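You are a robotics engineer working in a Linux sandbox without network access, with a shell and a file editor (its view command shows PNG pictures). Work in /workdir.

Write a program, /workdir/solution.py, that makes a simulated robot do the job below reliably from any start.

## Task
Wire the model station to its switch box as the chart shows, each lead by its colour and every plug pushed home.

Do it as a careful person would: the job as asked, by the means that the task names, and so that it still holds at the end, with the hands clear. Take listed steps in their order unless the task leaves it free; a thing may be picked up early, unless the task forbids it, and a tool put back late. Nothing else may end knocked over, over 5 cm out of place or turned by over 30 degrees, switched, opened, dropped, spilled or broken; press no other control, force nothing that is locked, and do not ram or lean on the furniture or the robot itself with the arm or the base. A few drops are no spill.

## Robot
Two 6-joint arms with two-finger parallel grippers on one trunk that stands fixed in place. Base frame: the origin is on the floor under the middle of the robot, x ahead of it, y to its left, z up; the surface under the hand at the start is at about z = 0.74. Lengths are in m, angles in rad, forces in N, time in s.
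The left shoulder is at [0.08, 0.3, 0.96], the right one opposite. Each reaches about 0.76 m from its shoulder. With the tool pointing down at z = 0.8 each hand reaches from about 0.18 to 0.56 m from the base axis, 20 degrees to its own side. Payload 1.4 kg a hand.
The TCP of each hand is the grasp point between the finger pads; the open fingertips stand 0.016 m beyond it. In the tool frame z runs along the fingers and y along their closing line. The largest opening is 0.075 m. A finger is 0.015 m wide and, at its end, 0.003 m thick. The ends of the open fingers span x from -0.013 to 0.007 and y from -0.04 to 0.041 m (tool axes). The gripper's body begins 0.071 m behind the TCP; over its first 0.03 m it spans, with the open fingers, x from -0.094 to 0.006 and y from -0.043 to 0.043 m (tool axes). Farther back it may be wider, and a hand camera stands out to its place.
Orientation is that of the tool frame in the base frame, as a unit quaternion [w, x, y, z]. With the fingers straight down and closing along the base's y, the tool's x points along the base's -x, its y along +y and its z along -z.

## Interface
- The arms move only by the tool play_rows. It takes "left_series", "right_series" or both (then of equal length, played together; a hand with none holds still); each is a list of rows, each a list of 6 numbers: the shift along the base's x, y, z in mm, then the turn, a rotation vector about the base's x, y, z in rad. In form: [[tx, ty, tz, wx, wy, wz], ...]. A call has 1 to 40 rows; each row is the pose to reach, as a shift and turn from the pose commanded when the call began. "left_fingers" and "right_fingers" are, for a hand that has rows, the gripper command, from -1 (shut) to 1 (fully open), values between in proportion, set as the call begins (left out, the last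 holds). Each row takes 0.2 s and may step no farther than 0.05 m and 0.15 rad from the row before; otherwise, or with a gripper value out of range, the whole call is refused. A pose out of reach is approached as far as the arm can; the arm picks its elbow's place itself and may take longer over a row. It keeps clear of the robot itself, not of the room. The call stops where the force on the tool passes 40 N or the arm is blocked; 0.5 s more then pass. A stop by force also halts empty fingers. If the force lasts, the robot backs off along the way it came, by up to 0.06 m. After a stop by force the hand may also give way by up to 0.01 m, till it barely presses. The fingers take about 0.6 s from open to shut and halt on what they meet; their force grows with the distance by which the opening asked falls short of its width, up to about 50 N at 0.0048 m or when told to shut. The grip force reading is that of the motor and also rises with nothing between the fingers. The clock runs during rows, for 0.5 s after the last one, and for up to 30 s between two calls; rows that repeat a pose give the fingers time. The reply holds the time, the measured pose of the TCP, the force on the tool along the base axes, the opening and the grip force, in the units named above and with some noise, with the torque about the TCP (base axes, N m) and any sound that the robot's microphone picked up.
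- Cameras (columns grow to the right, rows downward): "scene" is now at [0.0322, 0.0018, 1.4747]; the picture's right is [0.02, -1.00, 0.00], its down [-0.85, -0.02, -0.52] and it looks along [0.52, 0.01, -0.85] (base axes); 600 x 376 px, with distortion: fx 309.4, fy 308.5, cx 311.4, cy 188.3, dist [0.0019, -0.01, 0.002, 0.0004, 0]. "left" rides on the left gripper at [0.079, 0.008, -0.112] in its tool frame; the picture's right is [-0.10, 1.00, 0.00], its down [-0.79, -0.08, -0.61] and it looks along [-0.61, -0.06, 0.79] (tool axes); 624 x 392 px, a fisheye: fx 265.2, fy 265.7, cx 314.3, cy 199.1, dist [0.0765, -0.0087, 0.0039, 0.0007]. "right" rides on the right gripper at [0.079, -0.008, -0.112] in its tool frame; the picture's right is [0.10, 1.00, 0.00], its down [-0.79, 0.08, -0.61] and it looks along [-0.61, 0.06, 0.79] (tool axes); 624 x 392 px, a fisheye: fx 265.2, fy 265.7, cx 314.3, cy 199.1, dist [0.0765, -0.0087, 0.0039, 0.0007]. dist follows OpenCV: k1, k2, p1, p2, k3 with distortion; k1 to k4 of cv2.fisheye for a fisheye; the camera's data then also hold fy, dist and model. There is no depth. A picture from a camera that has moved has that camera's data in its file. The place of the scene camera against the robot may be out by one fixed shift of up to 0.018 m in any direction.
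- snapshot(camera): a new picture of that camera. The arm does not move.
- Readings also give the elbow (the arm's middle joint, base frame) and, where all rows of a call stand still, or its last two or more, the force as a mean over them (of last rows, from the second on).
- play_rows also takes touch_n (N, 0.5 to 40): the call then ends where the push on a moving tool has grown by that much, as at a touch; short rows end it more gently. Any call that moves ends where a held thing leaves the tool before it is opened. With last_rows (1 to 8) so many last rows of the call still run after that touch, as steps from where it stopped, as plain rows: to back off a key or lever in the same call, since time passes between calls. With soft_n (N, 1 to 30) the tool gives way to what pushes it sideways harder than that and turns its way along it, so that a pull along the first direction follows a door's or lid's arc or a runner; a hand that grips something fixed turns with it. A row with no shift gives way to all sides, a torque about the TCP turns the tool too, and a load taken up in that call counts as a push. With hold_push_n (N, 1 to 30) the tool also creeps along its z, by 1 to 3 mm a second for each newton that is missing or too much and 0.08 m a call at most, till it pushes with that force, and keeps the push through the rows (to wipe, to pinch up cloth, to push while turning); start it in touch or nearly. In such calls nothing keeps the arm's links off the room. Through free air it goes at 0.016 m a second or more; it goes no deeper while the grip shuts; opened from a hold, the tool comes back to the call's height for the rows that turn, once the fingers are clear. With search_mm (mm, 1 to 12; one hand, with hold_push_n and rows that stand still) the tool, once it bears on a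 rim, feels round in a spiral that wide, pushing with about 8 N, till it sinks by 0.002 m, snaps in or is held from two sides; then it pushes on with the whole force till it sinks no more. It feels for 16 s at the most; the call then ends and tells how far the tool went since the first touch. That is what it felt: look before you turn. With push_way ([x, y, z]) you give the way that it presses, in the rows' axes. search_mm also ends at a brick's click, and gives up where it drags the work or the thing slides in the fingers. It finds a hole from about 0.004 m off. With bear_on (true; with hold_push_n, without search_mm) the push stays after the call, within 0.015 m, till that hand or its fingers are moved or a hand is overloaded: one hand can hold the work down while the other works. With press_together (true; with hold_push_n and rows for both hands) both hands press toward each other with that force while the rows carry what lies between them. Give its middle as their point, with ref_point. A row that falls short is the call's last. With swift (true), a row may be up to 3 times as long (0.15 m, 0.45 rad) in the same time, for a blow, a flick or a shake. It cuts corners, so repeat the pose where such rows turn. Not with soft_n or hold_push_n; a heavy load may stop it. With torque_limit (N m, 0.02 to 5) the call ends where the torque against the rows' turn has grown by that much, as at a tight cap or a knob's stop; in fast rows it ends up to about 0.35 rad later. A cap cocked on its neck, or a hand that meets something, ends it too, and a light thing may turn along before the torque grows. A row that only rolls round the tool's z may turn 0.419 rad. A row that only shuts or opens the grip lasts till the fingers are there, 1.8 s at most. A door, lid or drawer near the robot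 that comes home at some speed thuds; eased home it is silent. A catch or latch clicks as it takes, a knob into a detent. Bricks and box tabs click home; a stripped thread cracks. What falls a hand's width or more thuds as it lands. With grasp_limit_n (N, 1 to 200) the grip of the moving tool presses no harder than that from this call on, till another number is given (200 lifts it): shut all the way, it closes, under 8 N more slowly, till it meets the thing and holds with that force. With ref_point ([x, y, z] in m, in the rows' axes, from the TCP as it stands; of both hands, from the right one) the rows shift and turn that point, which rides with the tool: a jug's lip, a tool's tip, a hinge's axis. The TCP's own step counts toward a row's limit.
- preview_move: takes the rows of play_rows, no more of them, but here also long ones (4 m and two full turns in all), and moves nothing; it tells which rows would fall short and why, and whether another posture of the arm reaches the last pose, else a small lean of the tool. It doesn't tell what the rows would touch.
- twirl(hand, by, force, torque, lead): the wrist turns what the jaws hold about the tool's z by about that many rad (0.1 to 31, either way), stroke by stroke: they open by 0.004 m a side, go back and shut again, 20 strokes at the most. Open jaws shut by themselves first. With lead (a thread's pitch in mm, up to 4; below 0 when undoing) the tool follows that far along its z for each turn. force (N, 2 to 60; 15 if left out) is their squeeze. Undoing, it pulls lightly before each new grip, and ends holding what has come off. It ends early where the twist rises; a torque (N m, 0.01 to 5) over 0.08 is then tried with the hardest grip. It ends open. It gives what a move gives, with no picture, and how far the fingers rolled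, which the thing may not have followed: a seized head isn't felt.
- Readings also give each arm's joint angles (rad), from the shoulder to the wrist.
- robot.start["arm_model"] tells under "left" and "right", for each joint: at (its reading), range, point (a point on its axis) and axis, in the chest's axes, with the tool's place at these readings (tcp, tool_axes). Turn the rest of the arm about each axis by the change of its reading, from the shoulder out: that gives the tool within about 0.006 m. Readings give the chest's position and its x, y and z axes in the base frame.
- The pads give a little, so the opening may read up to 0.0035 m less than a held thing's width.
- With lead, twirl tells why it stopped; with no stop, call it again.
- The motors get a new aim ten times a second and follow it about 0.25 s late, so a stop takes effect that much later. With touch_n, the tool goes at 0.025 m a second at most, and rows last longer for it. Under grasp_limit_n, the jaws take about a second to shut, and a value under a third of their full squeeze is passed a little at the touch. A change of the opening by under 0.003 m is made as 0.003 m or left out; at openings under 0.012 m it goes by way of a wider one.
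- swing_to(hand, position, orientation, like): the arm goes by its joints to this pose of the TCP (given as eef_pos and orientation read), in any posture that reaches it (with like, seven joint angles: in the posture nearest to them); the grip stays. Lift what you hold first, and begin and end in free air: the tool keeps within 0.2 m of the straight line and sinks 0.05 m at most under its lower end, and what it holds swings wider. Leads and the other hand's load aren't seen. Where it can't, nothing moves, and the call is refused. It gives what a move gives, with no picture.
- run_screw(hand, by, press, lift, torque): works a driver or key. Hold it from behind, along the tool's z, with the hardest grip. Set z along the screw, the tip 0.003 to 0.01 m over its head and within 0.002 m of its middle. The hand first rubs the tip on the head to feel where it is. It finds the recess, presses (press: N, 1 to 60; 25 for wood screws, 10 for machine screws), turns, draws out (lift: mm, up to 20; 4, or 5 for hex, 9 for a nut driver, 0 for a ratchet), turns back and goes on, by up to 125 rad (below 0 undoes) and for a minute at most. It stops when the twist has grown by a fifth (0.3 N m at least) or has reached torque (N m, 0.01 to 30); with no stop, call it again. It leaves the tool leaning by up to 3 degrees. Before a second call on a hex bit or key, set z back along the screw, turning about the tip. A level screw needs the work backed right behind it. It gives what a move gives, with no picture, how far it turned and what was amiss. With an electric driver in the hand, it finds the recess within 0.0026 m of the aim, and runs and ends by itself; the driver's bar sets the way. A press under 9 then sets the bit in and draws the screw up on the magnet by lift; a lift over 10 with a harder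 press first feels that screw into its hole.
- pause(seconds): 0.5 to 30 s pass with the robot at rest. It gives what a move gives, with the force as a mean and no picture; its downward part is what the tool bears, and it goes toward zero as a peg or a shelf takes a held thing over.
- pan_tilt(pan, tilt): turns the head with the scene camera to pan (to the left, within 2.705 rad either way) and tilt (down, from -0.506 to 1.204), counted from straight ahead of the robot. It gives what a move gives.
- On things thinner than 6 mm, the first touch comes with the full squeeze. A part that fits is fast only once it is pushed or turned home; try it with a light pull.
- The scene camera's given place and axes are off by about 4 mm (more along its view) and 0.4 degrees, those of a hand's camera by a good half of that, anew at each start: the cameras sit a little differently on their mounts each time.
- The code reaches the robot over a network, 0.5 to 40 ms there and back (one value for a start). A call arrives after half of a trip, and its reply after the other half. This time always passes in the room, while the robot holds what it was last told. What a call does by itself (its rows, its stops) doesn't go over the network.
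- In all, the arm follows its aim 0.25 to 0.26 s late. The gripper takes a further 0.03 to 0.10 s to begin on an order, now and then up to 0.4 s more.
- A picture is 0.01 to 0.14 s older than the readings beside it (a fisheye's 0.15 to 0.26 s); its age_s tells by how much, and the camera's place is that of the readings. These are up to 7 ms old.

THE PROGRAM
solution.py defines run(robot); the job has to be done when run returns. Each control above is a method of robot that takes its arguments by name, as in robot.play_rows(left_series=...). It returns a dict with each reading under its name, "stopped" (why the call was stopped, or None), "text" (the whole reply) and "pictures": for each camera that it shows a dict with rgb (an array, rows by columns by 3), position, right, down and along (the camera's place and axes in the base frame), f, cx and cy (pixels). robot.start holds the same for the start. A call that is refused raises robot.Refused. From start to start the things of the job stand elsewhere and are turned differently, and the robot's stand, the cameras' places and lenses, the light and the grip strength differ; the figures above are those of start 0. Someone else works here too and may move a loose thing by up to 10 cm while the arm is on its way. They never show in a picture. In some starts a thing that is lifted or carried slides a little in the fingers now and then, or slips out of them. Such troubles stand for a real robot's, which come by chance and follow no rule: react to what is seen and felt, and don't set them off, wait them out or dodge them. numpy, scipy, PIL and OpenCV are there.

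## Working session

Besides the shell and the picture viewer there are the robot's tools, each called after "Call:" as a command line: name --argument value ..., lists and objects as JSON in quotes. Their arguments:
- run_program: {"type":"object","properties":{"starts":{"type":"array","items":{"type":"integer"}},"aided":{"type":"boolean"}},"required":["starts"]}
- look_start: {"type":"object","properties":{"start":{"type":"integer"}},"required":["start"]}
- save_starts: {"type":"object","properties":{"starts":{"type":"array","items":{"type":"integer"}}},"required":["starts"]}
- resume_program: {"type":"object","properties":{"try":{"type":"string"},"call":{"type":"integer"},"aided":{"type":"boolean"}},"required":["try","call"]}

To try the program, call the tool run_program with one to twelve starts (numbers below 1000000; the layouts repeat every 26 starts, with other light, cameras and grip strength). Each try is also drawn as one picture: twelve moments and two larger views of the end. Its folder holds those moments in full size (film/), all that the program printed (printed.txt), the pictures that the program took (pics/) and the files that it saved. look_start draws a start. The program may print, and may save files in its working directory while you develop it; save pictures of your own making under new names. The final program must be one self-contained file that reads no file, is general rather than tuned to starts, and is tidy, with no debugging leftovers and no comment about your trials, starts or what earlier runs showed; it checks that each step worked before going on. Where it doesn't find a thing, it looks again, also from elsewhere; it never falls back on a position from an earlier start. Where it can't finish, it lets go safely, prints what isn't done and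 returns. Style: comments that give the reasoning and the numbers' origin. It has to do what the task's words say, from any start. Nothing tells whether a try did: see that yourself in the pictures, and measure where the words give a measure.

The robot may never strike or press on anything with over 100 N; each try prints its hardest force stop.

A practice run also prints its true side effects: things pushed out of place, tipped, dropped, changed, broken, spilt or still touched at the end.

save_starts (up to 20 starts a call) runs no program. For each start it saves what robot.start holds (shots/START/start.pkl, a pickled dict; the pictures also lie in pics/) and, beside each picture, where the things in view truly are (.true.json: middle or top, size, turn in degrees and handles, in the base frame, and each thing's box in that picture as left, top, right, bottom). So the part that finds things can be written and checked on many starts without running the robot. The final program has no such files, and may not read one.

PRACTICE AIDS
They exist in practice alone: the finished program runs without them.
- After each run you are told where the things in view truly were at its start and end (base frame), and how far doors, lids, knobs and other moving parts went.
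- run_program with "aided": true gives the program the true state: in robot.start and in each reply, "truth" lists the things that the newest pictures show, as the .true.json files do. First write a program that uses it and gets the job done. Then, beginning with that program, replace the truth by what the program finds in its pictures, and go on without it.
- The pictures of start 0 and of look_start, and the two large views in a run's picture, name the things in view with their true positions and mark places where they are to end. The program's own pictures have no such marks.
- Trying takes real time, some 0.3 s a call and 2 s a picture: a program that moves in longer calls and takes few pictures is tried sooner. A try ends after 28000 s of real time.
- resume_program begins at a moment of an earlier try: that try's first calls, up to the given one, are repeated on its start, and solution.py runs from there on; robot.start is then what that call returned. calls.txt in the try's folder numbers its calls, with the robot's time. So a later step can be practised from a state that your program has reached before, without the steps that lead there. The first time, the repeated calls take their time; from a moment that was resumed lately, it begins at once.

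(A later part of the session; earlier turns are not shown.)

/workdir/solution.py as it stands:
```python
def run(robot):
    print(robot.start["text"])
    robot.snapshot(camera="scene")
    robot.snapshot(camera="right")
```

```bash
cd /workdir && cp final_v14.py solution.py && wc -l solution.py src/*.py && cat final.py && diff -r src src_v14 && echo same
```

```text
  2090 solution.py
   130 src/a_geom.py
   322 src/b_arm.py
   288 src/c_rig.py
    51 src/cam.py
   280 src/d_plug.py
  1094 src/e_job.py
    40 src/exp1.py
    34 src/exp2.py
    14 src/exp3.py
    23 src/exp4.py
    20 src/exp5.py
    25 src/exp6.py
    17 src/exp7.py
    54 src/kin.py
   105 src/units.py
    19 src/w_resume.py
   111 src/x1.py
    59 src/x2.py
    23 src/x3.py
    13 src/x4.py
    24 src/y_dev.py
     5 src/y_dev0.py
    37 src/z_rec.py
  4878 total
import re,subprocess
s=''.join(open(f'src/{n}.py').read() for n in 'a_geom b_arm c_rig d_plug e_job'.split())
out=[]
for l in s.split('\n'):
    if re.match(r'\s*(NOTE|TRACE|SEEN|HELD)\(',l) or l.endswith('# DEV'): continue
    m=re.match(r'(\s*).*# DEV: (.*)',l)
    out.append(m[1]+m[2] if m else l)
s='\n'.join(out)
s=re.sub(r'\n+(# -{20,})',r'\n\n\n\1',s).rstrip('\n')+'\n'
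open('solution.py','w').write(s)
subprocess.run('python -m py_compile solution.py; python lint.py; wc -l solution.py; awk "length>124" solution.py; grep -nE "DEV|truth|\\.calls|print\\(" solution.py',shell=True)
same
```

```bash
cd /workdir && cat src/e_job.py
```

```text
# ---------------------------------------------------------------- the job

# The chart behind the station: each lead's number on the switch box and its label on the station.
CHART = {"red": (1, "CROSSING"), "yellow": (2, "SIGNAL"), "green": (3, "CLOCK"), "blue": (4, "LAMPS"),
         "orange": (5, "CABIN"), "black": (6, "STATION"), "purple": (7, "POINTS")}
LABELS = ["SIGNAL", "CROSSING", "LAMPS", "STATION", "CLOCK", "POINTS", "CABIN"]  # as printed, from the left
# The same as sockets, counted from the left and from 0.
WIRING = {colour: (number - 1, LABELS.index(label)) for colour, (number, label) in CHART.items()}
# The chart sets no order. A wired cord loops outward from the box's front to the station and covers the sockets there,
# so the box is filled from both ends inward; each cord then lies on top of those before it.
ORDER = [(colour, end) for colour in ("purple", "black", "orange", "red", "yellow", "green", "blue") for end in (0, 1)]
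OUTWARD = {colour: 1 if box < 4 else -1 for colour, (box, _) in WIRING.items()}  # each loop's side, as a sign of y
FLIPPING = ("purple", "black", "red", "green")  # their sockets on the station do not draw their loops outward
# Tilts of the hand in degrees and their cost. 35 suits the fingers' sloping front and keeps the camera off the table;
# steeper ones serve where the camera would meet the robot's body.
TILTS = {35: 0, 31: 0.3, 40: 0.4, 25: 0.5, 15: 0.7, 7: 0.9, 0: 1.1, -7: 1.6}
PAD = np.array([0.001, 0.0, 0.011])  # the middle of the pads at a lying plug's height, in the tool frame
CORD = 0.27  # m from a plug's tail to its twin's
# Where a plug can be held: place ahead of its nose, radius there, and cost. All but the body serve only to draw it
# out of a heap or a corner.
PARTS = {"body": (-BODY / 2, RADIUS, 0), "pin": (0.009, 0.002, 0.5), "tail": (-BODY - CONE - 0.004, 0.002, 0.5),
         "cord": (-BODY - CONE - 0.035, 0.002, 1.3)}
WIDE, NARROW = 0.008, 0.0045  # room to each side between the open fingers; a plug is placed to about 2 mm
STANDOFF = 0.014  # from the pin's tip to the face while the hand comes down, inside any cord that hangs there
HOME = 0.0027  # a plug that has not snapped stands out by 3 mm or more; pictures tell it to about 1 mm
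SURE = 0.62  # plugs in plain sight score 0.75 or more, other things 0.55 at most
PATIENCE = 5000  # s after which nothing new is begun; without setbacks the job takes about 1200
RELAY = 6  # what it costs to lay a plug down and take it again; a fair grip costs under 1


def describe(place):
    colour, end = place
    return f"{colour} plug in {('switch box', 'station')[end]} socket {CHART[colour][end]}"


class Grip:
    """How a hand takes a plug: its tilt, its lean, its heading against the plug's, and by which part.

    A direct grip is one with which the plug can go straight into its socket.
    """

    def __init__(self, arm, tilt, lean=0.0, skew=0.0, part="body", margin=WIDE, direct=False):
        self.arm, self.tilt, self.lean, self.skew, self.part, self.margin = arm, tilt, lean, skew, part, margin
        self.direct, self.reversed = direct, abs(skew) > np.pi / 2
        # Steep fingers jut out ahead, so they must sit farther back to stay off the box's upper edge; but not so far
        # that one pad misses the body of a skewed plug.
        rearmost = 0.0205 * max(tilt, 0) - 0.0275 + 0.01 * abs(np.sin(skew))
        self.along = min(-0.015, rearmost) if direct else PARTS[part][0]
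        if part == "tail":  # tilted pads reach less far ahead, and should still catch the cone
            self.along += 0.008 * tilt * max(np.cos(skew), 0)
        # A skewed plug needs more room between the fingers.
        self.opening = 2 * (PARTS[part][1] + margin) + 0.02 * abs(np.sin(skew))

    def pose(self, plug, follow=0.0):
        """Pads around the part and the lowest fingertip on the table; the tilt follows a share of the plug's pitch."""
        R = tool_axes(plug.yaw + self.skew, self.tilt + follow * plug.pitch * np.cos(self.skew), self.lean)
        p = plug.at(self.along) - R @ PAD
        p[2] += TABLE - np.vstack(self.arm.fingers((p, R), self.opening))[:, 2].min()
        return p, R

    def held(self):
        """The plug in the tool frame, if it is taken by its body as meant."""
        axis = np.array([-np.cos(self.tilt), 0, np.sin(self.tilt)])
        return Plug(PAD - axis * self.along, axis)


def crowding(view, colour, plug, part, margin):
    """The cost of what lies where the fingers would land and sweep: about 12 for a cord right across."""
    (along, radius, _), side = PARTS[part], unit(np.cross(UP, plug.axis))
    line = plug.at(along + np.linspace(-0.014 if part == "body" else -0.009, 0.007, 9))[:, None]
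    if part == "cord":
        line = line - (RADIUS - radius) * UP
        between = line + np.linspace(-margin, margin, 17)[:, None] * side
        if view.sample(view.maps[colour], between).max(1).mean() < 0.8:
            return np.inf  # the cord has curved away, or does not show
    across = np.linspace(radius + 0.003, radius + margin + 0.004, 6)
    points = line + np.r_[across, -across][:, None] * side
    # Seen at a slant, the plug itself covers some of these places.
    beside = np.abs((points - plug.nose) @ unit(np.cross(plug.axis, plug.middle - view.p))) > radius + 0.0025
    share = np.where(view.sees(points) & beside, view.sample(view.clutter, points), 0.03).mean()
    return float(np.clip(60 * (share - 0.015), 0, 12))


class Socket:
    """A held plug before its socket; places are those of the pin's tip: depth behind the face, aside, higher."""

    def __init__(self, arm, held, target, reserve=0):
        """A plan asks for a reserve of 1, since the plug will not be held quite as planned."""
        self.arm, self.held, self.target, self.reserve = arm, held, target, reserve
        self.tall = target.nose[2] > TABLE + 0.04  # the station's front, not the box's
        self.axes = np.array([target.axis, unit(np.cross(UP, target.axis)), UP])
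        self.usable = any(self.fits(lean, force) for force in (16, 13) for lean in rad([0, 10, -10, 20, -20]))

    def fits(self, lean, force):
        """Lines the plug up at this lean of the hand; True if the arm can lead it in and push so hard."""
        arm, held, target = self.arm, self.held, self.target
        self.tilt = np.arctan2(held.axis[2], -held.axis[0])
        R = tool_axes(target.yaw, self.tilt, lean)
        self.R = rotm(np.cross(R @ held.axis, target.axis)) @ R
        q = arm.angles(*self.pose(PIN))
        # With the elbow bent by less than 0.6 rad, the arm is too near its full reach to be led finely.
        # Steep fingers would meet the models on the station; flat ones bring the camera down among the cords.
        if q is None or q[2] < 0.6 + 0.15 * self.reserve or not rad(27 if self.tall else -12) < self.tilt < rad(46):
            return False
        self.strength = arm.strength(q, target.axis, target.nose)
        room = arm.room(*self.pose(-STANDOFF), 0.011)
        return self.strength >= force + self.reserve and room > 0.03 + 0.04 * self.reserve

    def update(self, held):
        """Takes over how the plug is truly held, and lines it up afresh if the arm can."""
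        lined_up, self.held = Socket(self.arm, held, self.target), held
        if lined_up.usable and np.linalg.norm(rotv(lined_up.R @ self.R.T)) < rad(15):
            self.R, self.strength = lined_up.R, lined_up.strength

    def headroom(self):
        """How far the fingers' sloping fronts stay before the upper edge of the face when the plug is home."""
        p, R = self.pose(PIN)
        depth, _, height = self.axes @ ((FINGER[1::2] * [1, 0, 1]) @ R.T + p - self.target.nose).T
        return -np.interp(0.0275 if self.tall else 0.0154, height, depth)

    def pose(self, depth, aside=0.0, higher=0.0):
        return self.target.nose + np.array([depth, aside, higher]) @ self.axes - self.R @ self.held.at(PIN), self.R

    def tip(self):
        return self.axes @ (self.held.moved(*self.arm.pose()).at(PIN) - self.target.nose)

    def press(self, force, *place, rock=0.0):
        """Pushes straight in; with rock (rad), the hand first circles once about the pin, leaning by that much."""
        p, R = self.pose(*place)
        pin = p + R @ self.held.at(PIN / 2)
        turns = [rotm(rock * np.array([0, np.cos(angle), np.sin(angle)]) @ self.axes)
                 for angle in np.linspace(0, 2 * np.pi, 17) if rock]
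        poses = [(pin + turn @ (p - pin), turn @ R) for turn in turns] + [(p, R)]
        if not self.arm.press(poses, force * self.target.axis, self.held.at(PIN)):
            raise Setback("the arm was stopped")
        if np.abs(self.tip() - place).max() > 0.012:
            raise Setback("the plug does not meet the face where it should")

    def ease(self):
        """Takes the push away, so that the hand does not spring forward when the fingers open."""
        self.arm.lead = np.zeros(6)
        self.arm.press([self.pose(*self.tip())], np.zeros(3), self.held.at(PIN), step=0.015)

    def back_off(self):
        self.arm.go([self.pose(-STANDOFF, *self.tip()[1:])], step=0.008)


class Job:
    def __init__(self, robot):
        self.robot = robot
        self.arms = [Arm(robot, "left"), Arm(robot, "right")]
        self.rig, self.sun = None, False
        self.seated = set()  # of places: (colour, 0 for the box or 1 for the station)
        self.snapped = set()  # those among them where a snap was heard
        self.unsure = set()  # those where the last push brought none
        self.checks = dict.fromkeys(ORDER, 0)  # how often a plug was looked after since it went in
        self.setbacks = dict.fromkeys(ORDER, 0)
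        self.cleared = dict.fromkeys(WIRING, 0)  # how often a lead was moved out of another's way
        self.caught = None  # a lead that has just come along with another
        self.loose = {colour: [] for colour in WIRING}  # where free plugs were last seen
        self.lost_at = {}  # where to begin looking for a plug that is not in that list
        self.failures = []  # of (spot, grip) that came to nothing
        self.handled = 0  # counts the times that leads were moved, after which what was seen is stale
        self.tints = {arm: [] for arm in self.arms}  # the table's colour in each picture so far
        self.serves, self.parked = {}, set()
        self.ground = level_lattice([0.1, -0.75, TABLE], 0.003, 250, 500)
        # For each lead, what else lies there: 0 is bare table, 1 anything, 0.5 unseen.
        self.litter = {colour: np.full(self.ground.shape[:2], 0.5, np.float32) for colour in WIRING}
        self.looks = 0  # since a plug was last reached for
        self.searched = {}  # the count of handlings at which each lead was last searched for

    def home(self, colour, end):
        """The plug as it sits when it is pushed home."""
        owner = self.rig.station if end else self.rig.box
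        return Plug(owner.socket(WIRING[colour][end]), heading(owner.pose[2]))

    def open_ends(self, colour):
        return [end for end in (0, 1) if (colour, end) not in self.seated]

    def anchor(self, colour):
        """Where the cord is held by a plug that is already home, or None."""
        return next((self.home(colour, end).at(-BODY - CONE) for end in (0, 1) if (colour, end) in self.seated), None)

    def within_cord(self, colour, point, extra):
        """Whether a lead's free end could reach a point, were the cord longer by extra."""
        anchor = self.anchor(colour)
        return anchor is None or np.linalg.norm(point - anchor) < CORD + extra

    def outward(self, colour, point):
        """How far a point lies beside a lead's socket on the box, toward where its loop should hang."""
        return OUTWARD[colour] * (self.rig.box.local(point) - self.rig.box.local(self.home(colour, 0).nose))[1]

    def failed_at(self, plug, within=0.015):
        """The grips on this spot that came to nothing."""
        return [grip for place, grip in self.failures if np.linalg.norm(place - plug.middle) < within]

    def credit(self, plug):
        return plug.score - 0.05 * len(self.failed_at(plug))

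    def free_plugs(self, colour):
        """The likeliest of the plugs that were seen, as many as the lead has free."""
        return sorted(self.loose[colour], key=self.credit, reverse=True)[:len(self.open_ends(colour))]

    def found(self, colour):
        return any(self.credit(plug) > SURE for plug in self.loose[colour])

    # ------------------------------------------------------------ moving

    def clearance(self, arm, p, R, gap=0.028):
        """How near the hand comes to anything but the table under its fingertips."""
        points, radii = arm.hull((p, R), gap)
        gaps = [self.rig.distance(points) - radii, (points[:, 2] - TABLE - radii)[-len(HAND):]]
        for place in self.seated:
            line = self.home(*place).at(-np.linspace(0, BODY + CONE, 5))
            gaps.append(np.linalg.norm(points[:, None] - line, axis=-1).min(1) - radii - RADIUS)
        return min(gap.min() for gap in gaps)

    def park(self, arm):
        """Out to its own side, where it hides nothing and leaves the other arm room."""
        if arm not in self.parked:
            p, R = np.array([0.27, 0.45 * arm.sign, 1.0]), tool_axes(0, 0)
            adrift = arm.adrift
            arm.move(self.route(arm, p - 0.05 * adrift * UP, R, 0.09, [arm.pose()[0]]), hold=2)
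            if adrift:
                arm.swing(p, R)
            self.parked.add(arm)

    def route(self, arm, p, R, over, via, gap=0.0):
        """Up, across and down: as low as clears the rig, and far enough ahead to turn clear of the robot."""
        arm.rest = (np.zeros(3), np.eye(3))
        (p0, R0), goal, gap = arm.pose(), arm.angles(p, R), max(gap, arm.gap)
        if goal is None:
            raise Setback("out of reach")
        stops, routes = via + [p], []
        turns = [arm.pose(q)[1] for q in np.linspace(arm.q, goal, len(stops))]
        for height in TABLE + np.arange(over, 0.28, 0.03):
            for ahead in (0, 0.27, 0.33):
                poses = [(np.maximum(at, [ahead, -1, height]), turn) for at, turn in zip(stops, turns)]
                if p0[2] < height - 0.03 and arm.room(p0 + 0.02 * UP, R0, gap) > 0:
                    poses.insert(0, (p0 + 0.02 * UP, R0))
                if ahead > p[0]:
                    poses.append((np.maximum(p, [0, -1, min(height, p[2] + 0.03)]), R))
                commands = arm.path([pose for pose in poses if arm.room(*pose) > 0] + [(p, R)])
                # Near both ends, the rig is as close as it has to be.
                across = [q for q in commands if np.hypot(*(arm.pose(q)[0] - [p0, p]).T[:2]).min() > 0.015]
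                lack = (sum(max(0.015 - self.clearance(arm, *arm.pose(q), gap), 0) for q in across)
                        + sum(max(min(0.008, arm.spare(goal, gap)) - arm.spare(q, gap), 0) for q in commands))
                if lack < 0.001:
                    return commands
< truncated lines 252-808 >
...ep(*socket.pose(0.0015, *aim))
            arm.lead = lead
            socket.press(5, 0.002, *aim)
            first = socket.tip()  # DEV
            if socket.tip()[0] > face + 0.001:
                socket.press(8, socket.tip()[0] + 0.002, *socket.tip()[1:])
            NOTE("poke", aim * 1000, landed * 1000, first * 1000, socket.tip() * 1000, face * 1000, arm.force)
            if socket.tip()[0] > face + 0.004:
                return
            # The hole's funnel would have caught the pin within 1.4 mm.
            belief *= 1 - 0.9 * np.exp(-(np.linalg.norm(places - landed[1:], axis=-1) / 0.0014) ** 4)
            arm.go([socket.pose(-0.012, *aim)], step=0.008)
        raise Setback("the pin does not find the hole")

    def push(self, place, socket):
        """Pushes ever harder until the plug snaps, then once more. Returns the force at which it did, or None.

        A straight plug snaps at about 11 N. What it takes beyond that is the friction of a pin that is askew by a
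        degree or two, which rocking takes away.
        """
        arm, centre = socket.arm, socket.tip()[1:]
        forces = [*range(14, socket.strength - 1, 3), socket.strength]
        for force, rock in [(11, 0)] + [(force, rock) for force in forces for rock in (0, rad(3))]:
            socket.press(force, min(socket.tip()[0] + 0.002, PIN + 0.001), *centre, rock=rock)
            NOTE("push", force, socket.strength, socket.tip() * 1000, arm.force, arm.sounds, "rock" * bool(rock))
            if "snap" in arm.sounds:
                self.snapped.add(place)
                socket.press(min(force + 4, socket.strength), PIN + 0.001, *centre)
                break
        socket.ease()
        NOTE("eased", socket.tip() * 1000, arm.gap, arm.sounds, round(socket.headroom() * 1000, 1))
        snapped, arm.sounds = "snap" in arm.sounds, ""
        return force if snapped else None

    def fresh_grip(self, arm, target):
        """The Socket for an arm that grips a plug which already stands in it; None if it cannot."""
        sockets = (Socket(arm, Grip(arm, rad(tilt), direct=True).held(), target) for tilt in TILTS)
        return next((socket for socket in sockets if socket.usable), None)

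    def regrip(self, socket, depth):
        """Grips a plug afresh that stands in its socket, which lets it line itself up with the hole."""
        arm, target = socket.arm, socket.target
        arm.grip(0.02)
        arm.settle(*socket.pose(depth))
        arm.grip(0)
        self.check_grip(Grip(arm, 0))
        socket.held = Plug(target.at(depth - PIN), target.axis).seen_from(*arm.pose())

    def push_home(self, place, socket):
        """Pushes a plug home whose pin is in the hole, and lets go of it there whatever happens.

        A plug that is held askew goes hard, and fingers too near its nose meet the face first. Either can leave it
        short, for the snap comes up to 2 mm before the end: both call for a new grip and a second push.
        """
        arm = socket.arm
        self.seated.add(place)
        self.unsure.add(place)
        try:
            force = self.push(place, socket)
            again = (not force or force > 14 or socket.headroom() < 0.002) and self.fresh_grip(arm, socket.target)
            if again:
                self.regrip(again, min(socket.tip()[0], PIN - 0.001))
                self.push(place, again)
            if place in self.snapped:  # one that has stayed home does not snap a second time
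                self.unsure.discard(place)
        except Setback as setback:
            self.report(setback, place)
            arm.play([arm.q])
        self.let_go(arm)

    def insert(self, grip, place, socket):
        arm, (colour, end) = grip.arm, place
        # 15 mm aside, the plug's rim shows against the plain face and not against the gold ring. At the box it comes
        # down on the side of the empty sockets: a wired cord caught under the pin would be pinched against the face.
        inward = WIRING[colour][end] - 3
        aside = 0.015 * (arm.sign if end and abs(inward) < 3 else np.sign(inward) or 1)
        self.carry(grip, colour, *socket.pose(-STANDOFF, aside), 0.085 + 0.02 * end)
        view = self.look(arm)
        # The fingertips may catch a cord that lies under the plug; left on the box, its plugs would be out of reach.
        self.caught = self.came_along(view, colour) if end else None
        if self.caught:
            self.cleared[self.caught] += 1
            raise Setback(f"the {self.caught} lead has come along")
        socket.target = self.home(*place)
        arm.sounds = ""
        try:
            self.find_hole(grip, socket, self.feel_plug(colour, socket, aside))
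        except Setback:
            socket.back_off()
            raise
        self.push_home(place, socket)

    def take_at(self, place, out):
        """Grips a plug that stands out of its socket, with the stronger arm. Returns None if none is there."""
        sockets = [self.fresh_grip(arm, self.home(*place)) for arm in self.arms]
        socket = max(filter(None, sockets), key=lambda socket: socket.strength, default=None)
        if socket is None:
            raise Setback("the socket is out of reach")
        arm = socket.arm
        p, R = socket.pose(PIN - out)
        self.travel(arm, p + 0.03 * UP, R, opening=0.022)
        self.look(arm)
        for height in (0.022, 0.016, 0.01, 0.004):
            arm.step(p + height * UP, R)
        arm.sounds = ""
        try:
            self.regrip(socket, PIN - out)
        except Setback:
            empty = arm.shut and arm.gap < 0.006  # a cord at the most
            self.let_go(arm)
            if empty:
                return None
            raise
        return socket

    def handle(self, place, colour, plug, grip):
        """A plug goes into its socket, or to a better place."""
        arm, awkward = grip.arm, self.awkward(colour, plug)
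        twins = [other for other in self.free_plugs(colour) if other is not plug]
        NOTE("grip", place, colour, arm.side, grip.part, grip.margin, np.degrees([grip.tilt, grip.lean, grip.skew]), grip.direct, plug.middle, round(np.degrees(plug.yaw)), [round(min(c, 99)) for c in plug.crowding.values()], "hoist" * bool(awkward and grip.direct))
        try:
            held = self.pick(colour, plug, grip)
            self.loose[colour] = []
            if grip.direct:
                try:
                    socket, twin = Socket(arm, held, self.home(*place)), (twins + [plug])[0]
                    if not socket.usable:
                        raise Setback("the socket is out of this grip's reach")
                    if awkward:
                        twin = self.hoist(grip, colour, twin, *socket.pose(-0.026, 0, 0.07))
                    self.insert(grip, place, socket)
                    self.lost_at[colour] = self.dragged(colour, twin).middle
                    return
                except Setback as setback:
                    if arm.gap < 0.0097:
                        grip.part = "pin"  # it has slid in the fingers, but may still be carried to a good place
                    self.check_grip(grip)
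                    self.report(setback, place)
                    self.failures.append((plug.middle, grip))
            elif arm.gap < 0.001:  # should the plug stay where it is, another grip will be tried
                self.failures.append((plug.middle, grip))
            elif self.setbacks[colour, 0] and any(np.linalg.norm(twin.middle - plug.middle) < 0.025 for twin in twins):
                # Plugs that have stayed together when one was moved are on a twisted cord.
                end = self.home(colour, 0).at(-0.06) + 0.07 * UP
                twins = [self.hoist(grip, colour, twins[0], end, tool_axes(0, grip.tilt))]
            self.lay_down(grip, colour, plug, twins, place[0])
            self.setbacks[place] += colour == place[0] and not grip.direct  # so that this cannot go on for ever
        except Setback:
            self.failures.append((plug.middle, grip))
            raise

    # ------------------------------------------------------------ the whole job

    def report(self, setback, place=None):
        if place:
            self.setbacks[place] += 1
        print(f"!{len(self.robot.calls)} {place and place[0] + str(place[1])}: {setback}")  # DEV
        print(f"{describe(place)}: {setback}" if place else setback)

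    def recover(self, place):
        """Looks for a plug that is neither home nor in the list."""
        colour, turn = place[0], 40 * (self.setbacks[place] % 2)
        self.searched[colour] = self.handled
        self.search(colour, turn)
        if not self.found(colour):
            out = self.standing_out(self.overlook(self.home(*place).middle, turn), *place)
            socket = None if out is None else self.take_at(place, out)
            if socket:
                self.push_home(place, socket)
            elif not self.loose[colour]:
                raise Setback("no free plug in sight")

    def advance(self, place):
        """One step toward filling a socket: look, move another lead's plug out of the way, or take a plug."""
        colour = place[0]
        if place in self.unsure:
            return self.check(place)
        if not self.loose[colour] or not self.found(colour) and self.searched.get(colour) != self.handled:
            return self.recover(place)
        obstacles = [(other, plug) for other in WIRING if other != colour and self.cleared[other] < 3
                     for plug in self.free_plugs(other)
                     if plug.score > SURE and (self.under_loop(colour, plug) or other == self.caught)]
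        options = [(*self.plan(other, plug, False), other, plug) for other, plug in obstacles]
        # One that is hard to take is better left where it is.
        options = [option for option in options if option[0] < RELAY + 6] or [
            (*self.plan(colour, plug), colour, plug) for plug in self.free_plugs(colour)]
        NOTE("options", [(o[2], round(o[0], 1)) for o in options])
        _, grip, other, plug = min(options, key=lambda option: option[0])
        if grip is None:
            self.loose[colour] = []
            raise Setback("the plug cannot be reached")
        if plug.seen < self.handled and self.looks < 3:
            plug.seen, self.looks = self.handled, self.looks + 1
            return self.survey(plug.middle)
        self.looks, self.caught = 0, None
        self.cleared[other] += other != colour
        self.handle(place, other, plug, grip)
        if other != colour:
            self.survey(plug.middle)

    def check(self, place):
        """Looks at a plug that is taken to be home, from several sides if need be, and sees to it if it is not."""
        self.checks[place] += 1
        colour, home, outs, empty, socket = place[0], self.home(*place), [], False, None
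        for turn in (0, 45, -25):
            view = self.overlook(home.middle, turn)
            out = self.standing_out(view, *place)
            if out is not None and out < HOME and place in self.snapped:
                self.unsure.discard(place)
                return
            outs += [] if out is None else [out]
            empty = empty or self.shows_empty(view, place)
        if outs or place in self.unsure and not empty:
            self.unsure.add(place)
            socket, empty = self.take_at(place, np.median(outs) if outs else 0.003), True
            if socket and (outs or place in self.snapped):
                return self.push_home(place, socket)
        if empty and not outs:
            for places in (self.seated, self.snapped, self.unsure):
                places.discard(place)
            self.checks[place], self.lost_at[colour] = 0, home.middle
            if socket:  # neither heard nor seen to go in, it only leans on the face
                self.handled += 1
                socket.back_off()
                grip = Grip(socket.arm, socket.tilt, direct=True)
                self.lay_down(grip, colour, lying(home.middle, home.yaw), [], colour)
            raise Setback("the plug is not in its socket")

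    def attempt(self, step, *arguments, place=None):
        """Runs a step and tells whether it went through; whatever goes wrong in it, the hands end empty and clear."""
        try:
            step(*arguments)
            return True
        except (Setback, self.robot.Refused) as setback:
            self.report(setback, place)
        for arm in self.arms:
            for _ in range(2):
                try:
                    self.withdraw(arm)
                    break
                except (Setback, self.robot.Refused) as setback:
                    self.report(setback)
        return False

    def wire(self):
        self.setbacks = dict.fromkeys(ORDER, 0)
        while max(arm.reply["time_s"] for arm in self.arms) < PATIENCE:
            todo = [(colour, end) for colour, end in ORDER
                    if self.open_ends(colour)[:1] == [end] and self.setbacks[colour, end] < 11
                    or (colour, end) in self.unsure and self.checks[colour, end] < 2]
            if not todo:
                break
            # A plug that gives much trouble waits for the others, which may be what is in its way.
            place = min(todo, key=lambda place: self.setbacks[place] > 6)
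            self.attempt(self.advance, place, place=place)

    def inspect(self):
        """Looks at every plug once more, since handling the others may have drawn it out."""
        doubts = sorted(self.seated, key=lambda place: self.home(*place).nose[1])
        while doubts:
            place = doubts.pop(0)
            if place not in self.unsure:
                view = self.overlook(self.home(*place).middle)
                outs = {other: self.standing_out(view, *other) for other in [place] + doubts
                        if np.linalg.norm(self.home(*other).middle - self.home(*place).middle) < 0.12}
                fine = {other for other, out in outs.items() if out is not None and out < HOME} - self.unsure
                doubts = [other for other in doubts if other not in fine]
                if place in fine:
                    continue
            self.attempt(self.check, place, place=place)

    def run(self):
        if any(self.attempt(self.calibrate) for _ in range(3)):
            self.attempt(self.search)
            for _ in range(4):
                self.wire()
                if self.attempt(self.inspect) and len(self.seated - self.unsure) == len(ORDER):
                    break
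        for arm in self.arms * 2:
            self.attempt(self.park, arm)
        print("!seated", len(self.seated), "unsure", self.unsure, "missing", set(ORDER) - self.seated, self.handled, len(self.robot.calls))  # DEV
        missing = [describe(place) for place in ORDER if place not in self.seated - self.unsure]
        print("Not done: " + "; ".join(missing) if missing else "All plugs are home.")


def run(robot):
    Job(robot).run()
```

```bash
cd /workdir && sed -n 250,540p src/e_job.py
```

```text
                if lack < 0.001:
                    return commands
                routes.append((lack + 0.01 * (height + ahead), commands))
        return min(routes, key=lambda route: route[0])[1]

    def travel(self, arm, p, R, opening=None):
        for other in self.arms:
            if other is not arm or arm.adrift:
                self.park(other)
        self.parked.discard(arm)
        arm.move(self.route(arm, p, R, 0.09, [arm.pose()[0]], opening or 0), hold=2, opening=opening)

    def tow(self, grip, colour, commands):
        """Moves with a plug, a few centimetres at a time, so that a slip or a snag is noticed at once."""
        arm = grip.arm
        trail = [arm.command] * 2
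        for command in commands:
            arm.move([command], hold=0, step=0.03)
            self.lost_at[colour] = arm.pose()[0]
            self.check_grip(grip)
            # Free, the hand rests up to 12 mm off its command; 22 mm is a pull of about 8 N.
            if arm.lag() > 0.022 + 0.01 * arm.adrift:
                arm.move(trail[:-3:-1], step=0.02)
                raise Setback("the cord is caught")
            trail.append(command)

    def carry(self, grip, colour, p, R, over):
        arm, anchor = grip.arm, self.anchor(colour)
        via = [arm.pose()[0]]
        if anchor is not None and np.linalg.norm(anchor - via[0]) > CORD - 0.06:
            via[0] = via[0] + 0.03 * unit(anchor - via[0])  # a stretched cord leaves no length for rising
        start, end = self.rig.box.local(via[0]), self.rig.box.local(p)
        if start[0] > -0.04 and abs(start[1]) > 0.17 and abs(end[1]) < abs(start[1]) - 0.05 and end[0] < 0:
            via.append(self.rig.box.world([-0.09, start[1], 0.05]))  # keeps what trails off the box's corner
        if anchor is not None and end[2] > 0.05:
            # A cord's slack stays on the side from which its plug comes to the station.
            y = self.rig.box.local(anchor)[1]
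            if self.outward(colour, via[0]) < 0.03:
                via.append(self.rig.box.world([-0.03, y + 0.15 * OUTWARD[colour], 0.05]))
            if abs(y) > 0.1:  # the two outermost can come in low, so that a twisted cord does not flip over
                via, over = via + [self.rig.box.world([0.04, y + 0.17 * OUTWARD[colour], 0.05])], 0.075
        self.tow(grip, colour, self.route(arm, p, R, over, via))

    # ------------------------------------------------------------ seeing

    def note_tint(self, arm, view):
        tint = table_colour(view, self.rig, self.sun)
        if tint is not None:
            self.tints[arm].append(tint)
        return tint

    def look(self, arm, learn=True):
        view = arm.snapshot()
        view.tracked = self.rig.track(arm, view, learn=learn)  # DEV: self.rig.track(arm, view, learn=learn)
        tint, usual = self.note_tint(arm, view), np.median(self.tints[arm], 0)
        # The table's hue varies by a few percent with the view. Beyond that, something else was taken for it, as is
        # apt to happen where all of the table in sight lies in the sun.
        odd = tint is None or np.ptp(np.log(tint / usual)) > (0.06 if self.sun else 0.15)
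        view.tint = usual if odd else tint  # DEV
        sort_colours(view, usual if odd else tint, self.sun)
        SEEN(self, arm, view)
        return view

    def calibrate(self):
        """Finds the rig with the head, then shows it to each hand's camera from several sides."""
        self.rig = Rig(self.arms)
        for arm in self.arms:
            arm.go([(np.array([0.27, 0.45 * arm.sign, 1.0]), tool_axes(0, 0))], opening=0.028)
            self.parked.add(arm)
        for pan, tilt in ((0, 1.0), (0, 0.85), (0.25, 1.0), (-0.25, 1.0)):
            self.robot.pan_tilt(pan=pan, tilt=tilt)
            pose, score = self.rig.locate(View(self.robot.snapshot(camera="scene")["pictures"]["scene"]))
            NOTE("rig", pose, score)
            if score > 0.45:  # 0.8 in even light, 0.6 when bleached by the sun or half hidden
                break
        else:
            raise Setback("the station is not in sight")
        self.rig.set(pose)
        # Places against the box and the hand's heading and tilt; the first ones show both rows of sockets whole.
        stands = [(-0.02, 0.02, 0.15, 0, 33), (-0.04, 0.10, 0.12, -15, 33), (-0.05, 0.0, 0.09, 0, 35),
                  (0.02, 0.08, 0.10, 10, 33), (0.02, 0.17, 0.13, -45, 25), (-0.06, 0.2, 0.11, -50, 15)]
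        sun_shares = []
        for arm in self.arms:
            good = 0
            for k, (x, y, z, yaw, tilt) in enumerate(stands * 3):
                p, R = self.rig.box.world([x, y * arm.sign, z]), tool_axes(rad(yaw * arm.sign), rad(tilt))
                if good < len(stands) and arm.room(p, R) > 0.05:
                    self.travel(arm, p, R)
                    view = arm.snapshot()
                    # In even light 20 or more of the 22 sketched marks fit; hard shadows may leave only 13.
                    if self.rig.track(arm, view) if good else self.rig.lock(arm, view, 17 if k < len(stands) else 12):
                        good += 1
                        self.rig.gather(view)
                        sun_shares.append(sun_share(view, self.rig))
                        self.sun = bool(np.median(sun_shares) > 0.1)
                        self.note_tint(arm, view)
                    NOTE("cal", arm.side, good, self.sun, getattr(view, "fit", None))
            if good < 3 or not self.tints[arm]:
                raise Setback(f"the {arm.side} camera does not find the sockets")
        self.rig.learn()

    def in_sight(self, view, points, steepness, distance):
        rays = view.p - points
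        length = np.linalg.norm(rays, axis=-1)
        return ((rays[..., 2] > np.sin(rad(steepness)) * length) & (length < distance) & view.sees(points)
                & ~self.rig.hides(view, points))

    def spot(self, view, colours, around, size):
        """Brings the list of free plugs up to date from a picture of the table around a point."""
        cell = 0.002
        points = level_lattice(np.r_[around[:2] - size / 2, LYING], cell, *[int(size / cell)] * 2)
        # Flatter than 25 degrees or farther than 0.4 m, a plug is too few pixels to judge.
        useful = self.in_sight(view, points, 25, 0.4)

        def judged(plug):
            """Seen well enough to trust what lies beside it, or that it is gone."""
            off = np.abs(plug.middle - around)[:2].max()
            ends = plug.at(np.array([0.004, -BODY - 0.004]))
            return off < 0.03 or off < size / 2 - 0.02 and self.in_sight(view, ends, 48, 0.35).all()

        for colour in colours:
            plugs = []
            for plug in spot_plugs(view, colour, points, useful):
                # A plug in a socket looks like one that lies behind it on the table.
                plugged = any(plug.axis @ home.axis > 0.97
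                              and np.linalg.norm(np.cross(plug.middle - view.p, unit(home.middle - view.p))) < 0.014
                              for home in (self.home(colour, 0), self.home(colour, 1)))
                on_rig = self.rig.hides(view, plug.at(np.linspace(-BODY, 0, 3))).any()
                if not plugged and not on_rig and self.within_cord(colour, plug.middle, 0.06):
                    plug.crowding = {(part, margin): crowding(view, colour, plug, part, margin)
                                     for part in PARTS for margin in (WIDE, NARROW)}
                    plug.seen = self.handled if judged(plug) else -1
                    plugs.append(plug)
            NOTE("spot", colour, [(plug.middle, round(np.degrees(plug.yaw)), round(plug.score, 2), plug.seen, round(plug.crowding["body", WIDE], 1)) for plug in plugs])
            old = [plug for plug in self.loose[colour] if not judged(plug)]
            self.loose[colour] = []
            for plug in sorted(plugs + old, key=lambda plug: (plug.seen < self.handled, plug in old, -plug.score)):
                if all(np.linalg.norm(plug.middle - other.middle) > 0.011 + 0.008 * (plug.seen != other.seen)
                       for other in self.loose[colour]):
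                    self.loose[colour].append(plug)
            del self.loose[colour][3:]

    def overlook(self, spot, turn=0):
        """A picture from above a point with the nearer hand, whose heading can be turned to see round a cord."""
        arms = sorted(self.arms, key=lambda arm: -arm.sign * spot[1] - 0.1 * (arm not in self.parked))
        for tilt in rad([0, 12, 25, 38]):
            for arm in arms:
                for yaw in rad((np.array([-20, 10, -50]) - turn) * arm.sign):
                    R = tool_axes(yaw, tilt)
                    # The part of the picture that the fingers leave free lies about 15 degrees ahead of the tool.
                    p = spot - 0.24 * heading(yaw, tilt + rad(15 - 90)) - R @ [0.079, 0, -0.112]
                    if arm.room(p, R, 0.075) > 0.08 and self.clearance(arm, p, R, 0.075) > 0.02:
                        self.travel(arm, p, R, opening=0.075)
                        return self.look(arm)
        return None

    def survey(self, spot, turn=0):
        """Notes the free plugs and the bare table around a point."""
        view = self.overlook(np.r_[spot[:2], LYING], turn)
        if view:
            seen = self.in_sight(view, self.ground, 35, 0.4)
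            for colour, litter in self.litter.items():
                others = view.clutter * (cv2.dilate(view.maps[colour], np.ones((5, 5))) < 0.5)
                litter[seen] = view.sample(cv2.dilate(others, np.ones((3, 3))), self.ground[seen])
            self.spot(view, [colour for colour in WIRING if self.open_ends(colour)], spot, 0.5)

    def search(self, colour=None, turn=0):
        """Goes over the table: all of it, or from where a lead was lost until it is found."""
        spots = [self.rig.box.world([x, y, 0]) for x, y in
                 [(-0.12, -0.2), (-0.1, -0.33), (0.03, -0.3), (0.17, -0.32), (0.07, -0.1), (-0.11, 0.0), (0.07, 0.1),
                  (0.17, 0.32), (0.03, 0.3), (-0.1, 0.33), (-0.12, 0.2)]]
        if colour:
            near = self.lost_at.get(colour, self.home(colour, 0).nose)
            spots = [near] + sorted((spot for spot in spots if self.within_cord(colour, spot, 0.12)),
                                    key=lambda spot: np.linalg.norm(spot - near))
        for spot in spots:
            self.survey(spot, turn)
            if colour and self.found(colour):
                break

    def standing_out(self, view, colour, end):
        """How far a plug stands out of its socket in a picture; None if it does not show there."""
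        home = self.home(colour, end)
        if not view or not view.sees(home.at(-np.linspace(0, BODY + CONE, 5))).all():
            return None
        outs = np.arange(0, PIN, 0.0005)
        scores = np.array([plug_score(view, colour, home.at(-out), home.axis) for out in outs])
        best = np.argmax(scores - 20 * outs)  # where cords hide the ends, a slight edge does not speak against home
        NOTE("inspect", colour, end, np.array([outs[best] * 1000, 2]), scores[best], view.tracked)
        return outs[best] if scores[best] > 0.3 else None

    def came_along(self, view, colour):
        """Another loose lead that shows over the box, or None. A cord right across its top covers 150 square mm."""
        top = self.rig.box.world(level_lattice([0.004, -0.15, self.rig.box.height], 0.001, 38, 300))
        return next((other for other in HUES if other != colour and self.open_ends(other) and self.cleared[other] < 3
                     and np.sum((view.sample(view.maps[other], top) > 0.7) & view.sees(top)) > 150), None)

    def shows_empty(self, view, place):
        """Whether a socket's bare ring and hole show in a picture."""
        face = (self.rig.box_front, self.rig.front)[place[1]]
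        return bool(view) and any(np.linalg.norm(owner.world(mark) - self.home(*place).nose) < 0.002
                                  for owner, mark, _ in face.matches(view, 0.003))

    # ------------------------------------------------------------ planning

    def choose_grip(self, plug, place, limit=40):
        """The cost of the cheapest grip that an arm can take, for a place or for none, and the grip."""
        options = []
        for arm in self.arms:
            for tilt, tilt_cost in TILTS.items():
                if place and (arm, tilt, place) not in self.serves:
                    held = Grip(arm, rad(tilt), direct=True).held()
                    self.serves[arm, tilt, place] = Socket(arm, held, self.home(*place), 1).usable
                for part, margin in plug.crowding or [("body", WIDE)]:
                    cost = (tilt_cost + plug.crowding.get((part, margin), 0) + 0.7 * (margin == NARROW)
                            + PARTS[part][2] + (part != "body") * tilt / 20 - 0.3 * (arm.sign * plug.nose[1] > 0))
                    for back in (0, 180):
                        direct = self.serves.get((arm, tilt, place), False) and part == "body" and not back
                        extra = RELAY * (not direct)
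                        for failed in self.failed_at(plug):  # the more a grip is like one that failed, the worse
                            extra += 1 + (part == failed.part) * (1 + 2 * (direct == failed.direct))
                        if direct or tilt in (35, 15, 0):
                            options += [(cost + extra + (lean / 12) ** 2 + (skew / 22) ** 2 * WIDE / margin,
                                         arm, (tilt, lean, skew + back), part, margin, direct)
                                        for lean in (0, 10, -10, 20, -20, 30, -30) for skew in range(-60, 61, 10)]
        best, rooms = (99, None), {}
        for cost, arm, angles, part, margin, direct in sorted(options, key=lambda option: option[0]):
            if cost >= min(limit, best[0]):
                break
            key = (arm, angles, part)
            if rooms.get(key, 1) > 0.07:
                grip = Grip(arm, *wrap(rad(angles)), part, margin, direct)
                p, R = grip.pose(plug)
                if key not in rooms:
                    rooms[key] = min(arm.room(p, R), arm.room(p + 0.03 * UP, R) + 0.03)
                gap = self.clearance(arm, p, R, grip.opening) if rooms[key] > 0.07 else 0
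                # What only just fits may no longer do so when the plug is seen from close by.
                cost += 1.0 * (rooms[key] < 0.13) + 1.5 * (gap < 0.008)
                if gap > 0.003 and cost < best[0]:
                    best = (cost, grip)
        return best

    def before_socket(self, colour, plug):
        """Whether a plug lies where its twin and the cord would cover it once that is in the box."""
        x, y, _ = self.rig.box.local(plug.middle) - self.rig.box.local(self.home(colour, 0).nose)
        return -0.16 < x < 0 and abs(y) < 0.07

    def under_loop(self, colour, plug, margin=0.0):
        """Whether a plug lies where this lead will hang: a loop of 0.27 m bulges 0.11 m to one side."""
        x, y, _ = self.rig.box.local(plug.middle)
        middle = np.mean([self.rig.box.local(self.home(colour, end).nose)[1] for end in (0, 1)])
        return abs(x) < 0.085 + margin and abs(y - middle) < 0.11 + margin

    def wrong_end(self, colour, plug):
        """A cord keeps the U that it lies in: whether that would bend inward with this plug in the box."""
        return any(plug.axis @ twin.axis > 0 and (twin.score > SURE or np.linalg.norm(twin.middle - plug.middle) < 0.06)
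                   and np.cross(plug.axis + twin.axis, twin.middle - plug.middle)[2] * OUTWARD[colour] < 0
                   for twin in self.free_plugs(colour))

    def awkward(self, colour, plug):
        """Whether the twin would be left hard to take if this plug were simply drawn to the box."""
        twin = next((other for other in self.free_plugs(colour) if other is not plug and other.score > SURE), None)
        if twin is None:
            return self.anchor(colour) is None
        # The black lead runs inward to the station; left as it lay, its loop would flip over onto the empty sockets.
        # Within 0.3 m of the robot, a tilted hand has no room for its camera.
        return (colour == "black" or self.wrong_end(colour, plug) or plug.axis @ twin.axis < 0.7 or twin.middle[0] < 0.3
                or self.before_socket(colour, twin) or self.bed_cost((colour, 1), self.dragged(colour, twin), 0.03) > 3)

    def dragged(self, colour, plug):
        """Where a plug is drawn to when its twin goes into the box."""
        anchor = self.home(colour, 0).at(-BODY - CONE) * [1, 1, 0] + LYING * UP
        away = plug.nose - anchor
        return plug if np.linalg.norm(away) < CORD - 0.02 else Plug(anchor + (CORD - 0.01) * unit(away), away)

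    def waits_for(self, place):
        """The other leads that are to be wired before this place."""
        return {colour for colour, end in ORDER[:ORDER.index(place)] if end and self.open_ends(colour)} - {place[0]}

    def littered(self, colour, plug, behind, room):
        """The share of the table that other leads cover, around a plug and as far behind it."""
        line = plug.at(np.arange(-BODY - behind, room + 0.001, 0.006))
        area = line[:, None] + np.arange(-room, room + 0.001, 0.004)[:, None] * heading(plug.yaw + np.pi / 2)
        return View.pick(self.litter[colour], (area - self.ground[0, 0])[..., :2] / 0.003).mean()

    def bed_cost(self, place, plug, room):
        """What speaks against a plug's lying here: what else lies within room (m), loops to come, and failures."""
        colour, end = place
        return (30 * self.littered(colour, plug, room, room) + len(self.failed_at(plug, 0.04))
                + 10 * any(self.under_loop(other, plug) for other in self.waits_for(place))
                + 2 * end * (self.outward(colour, plug.middle) < 0.05))
```

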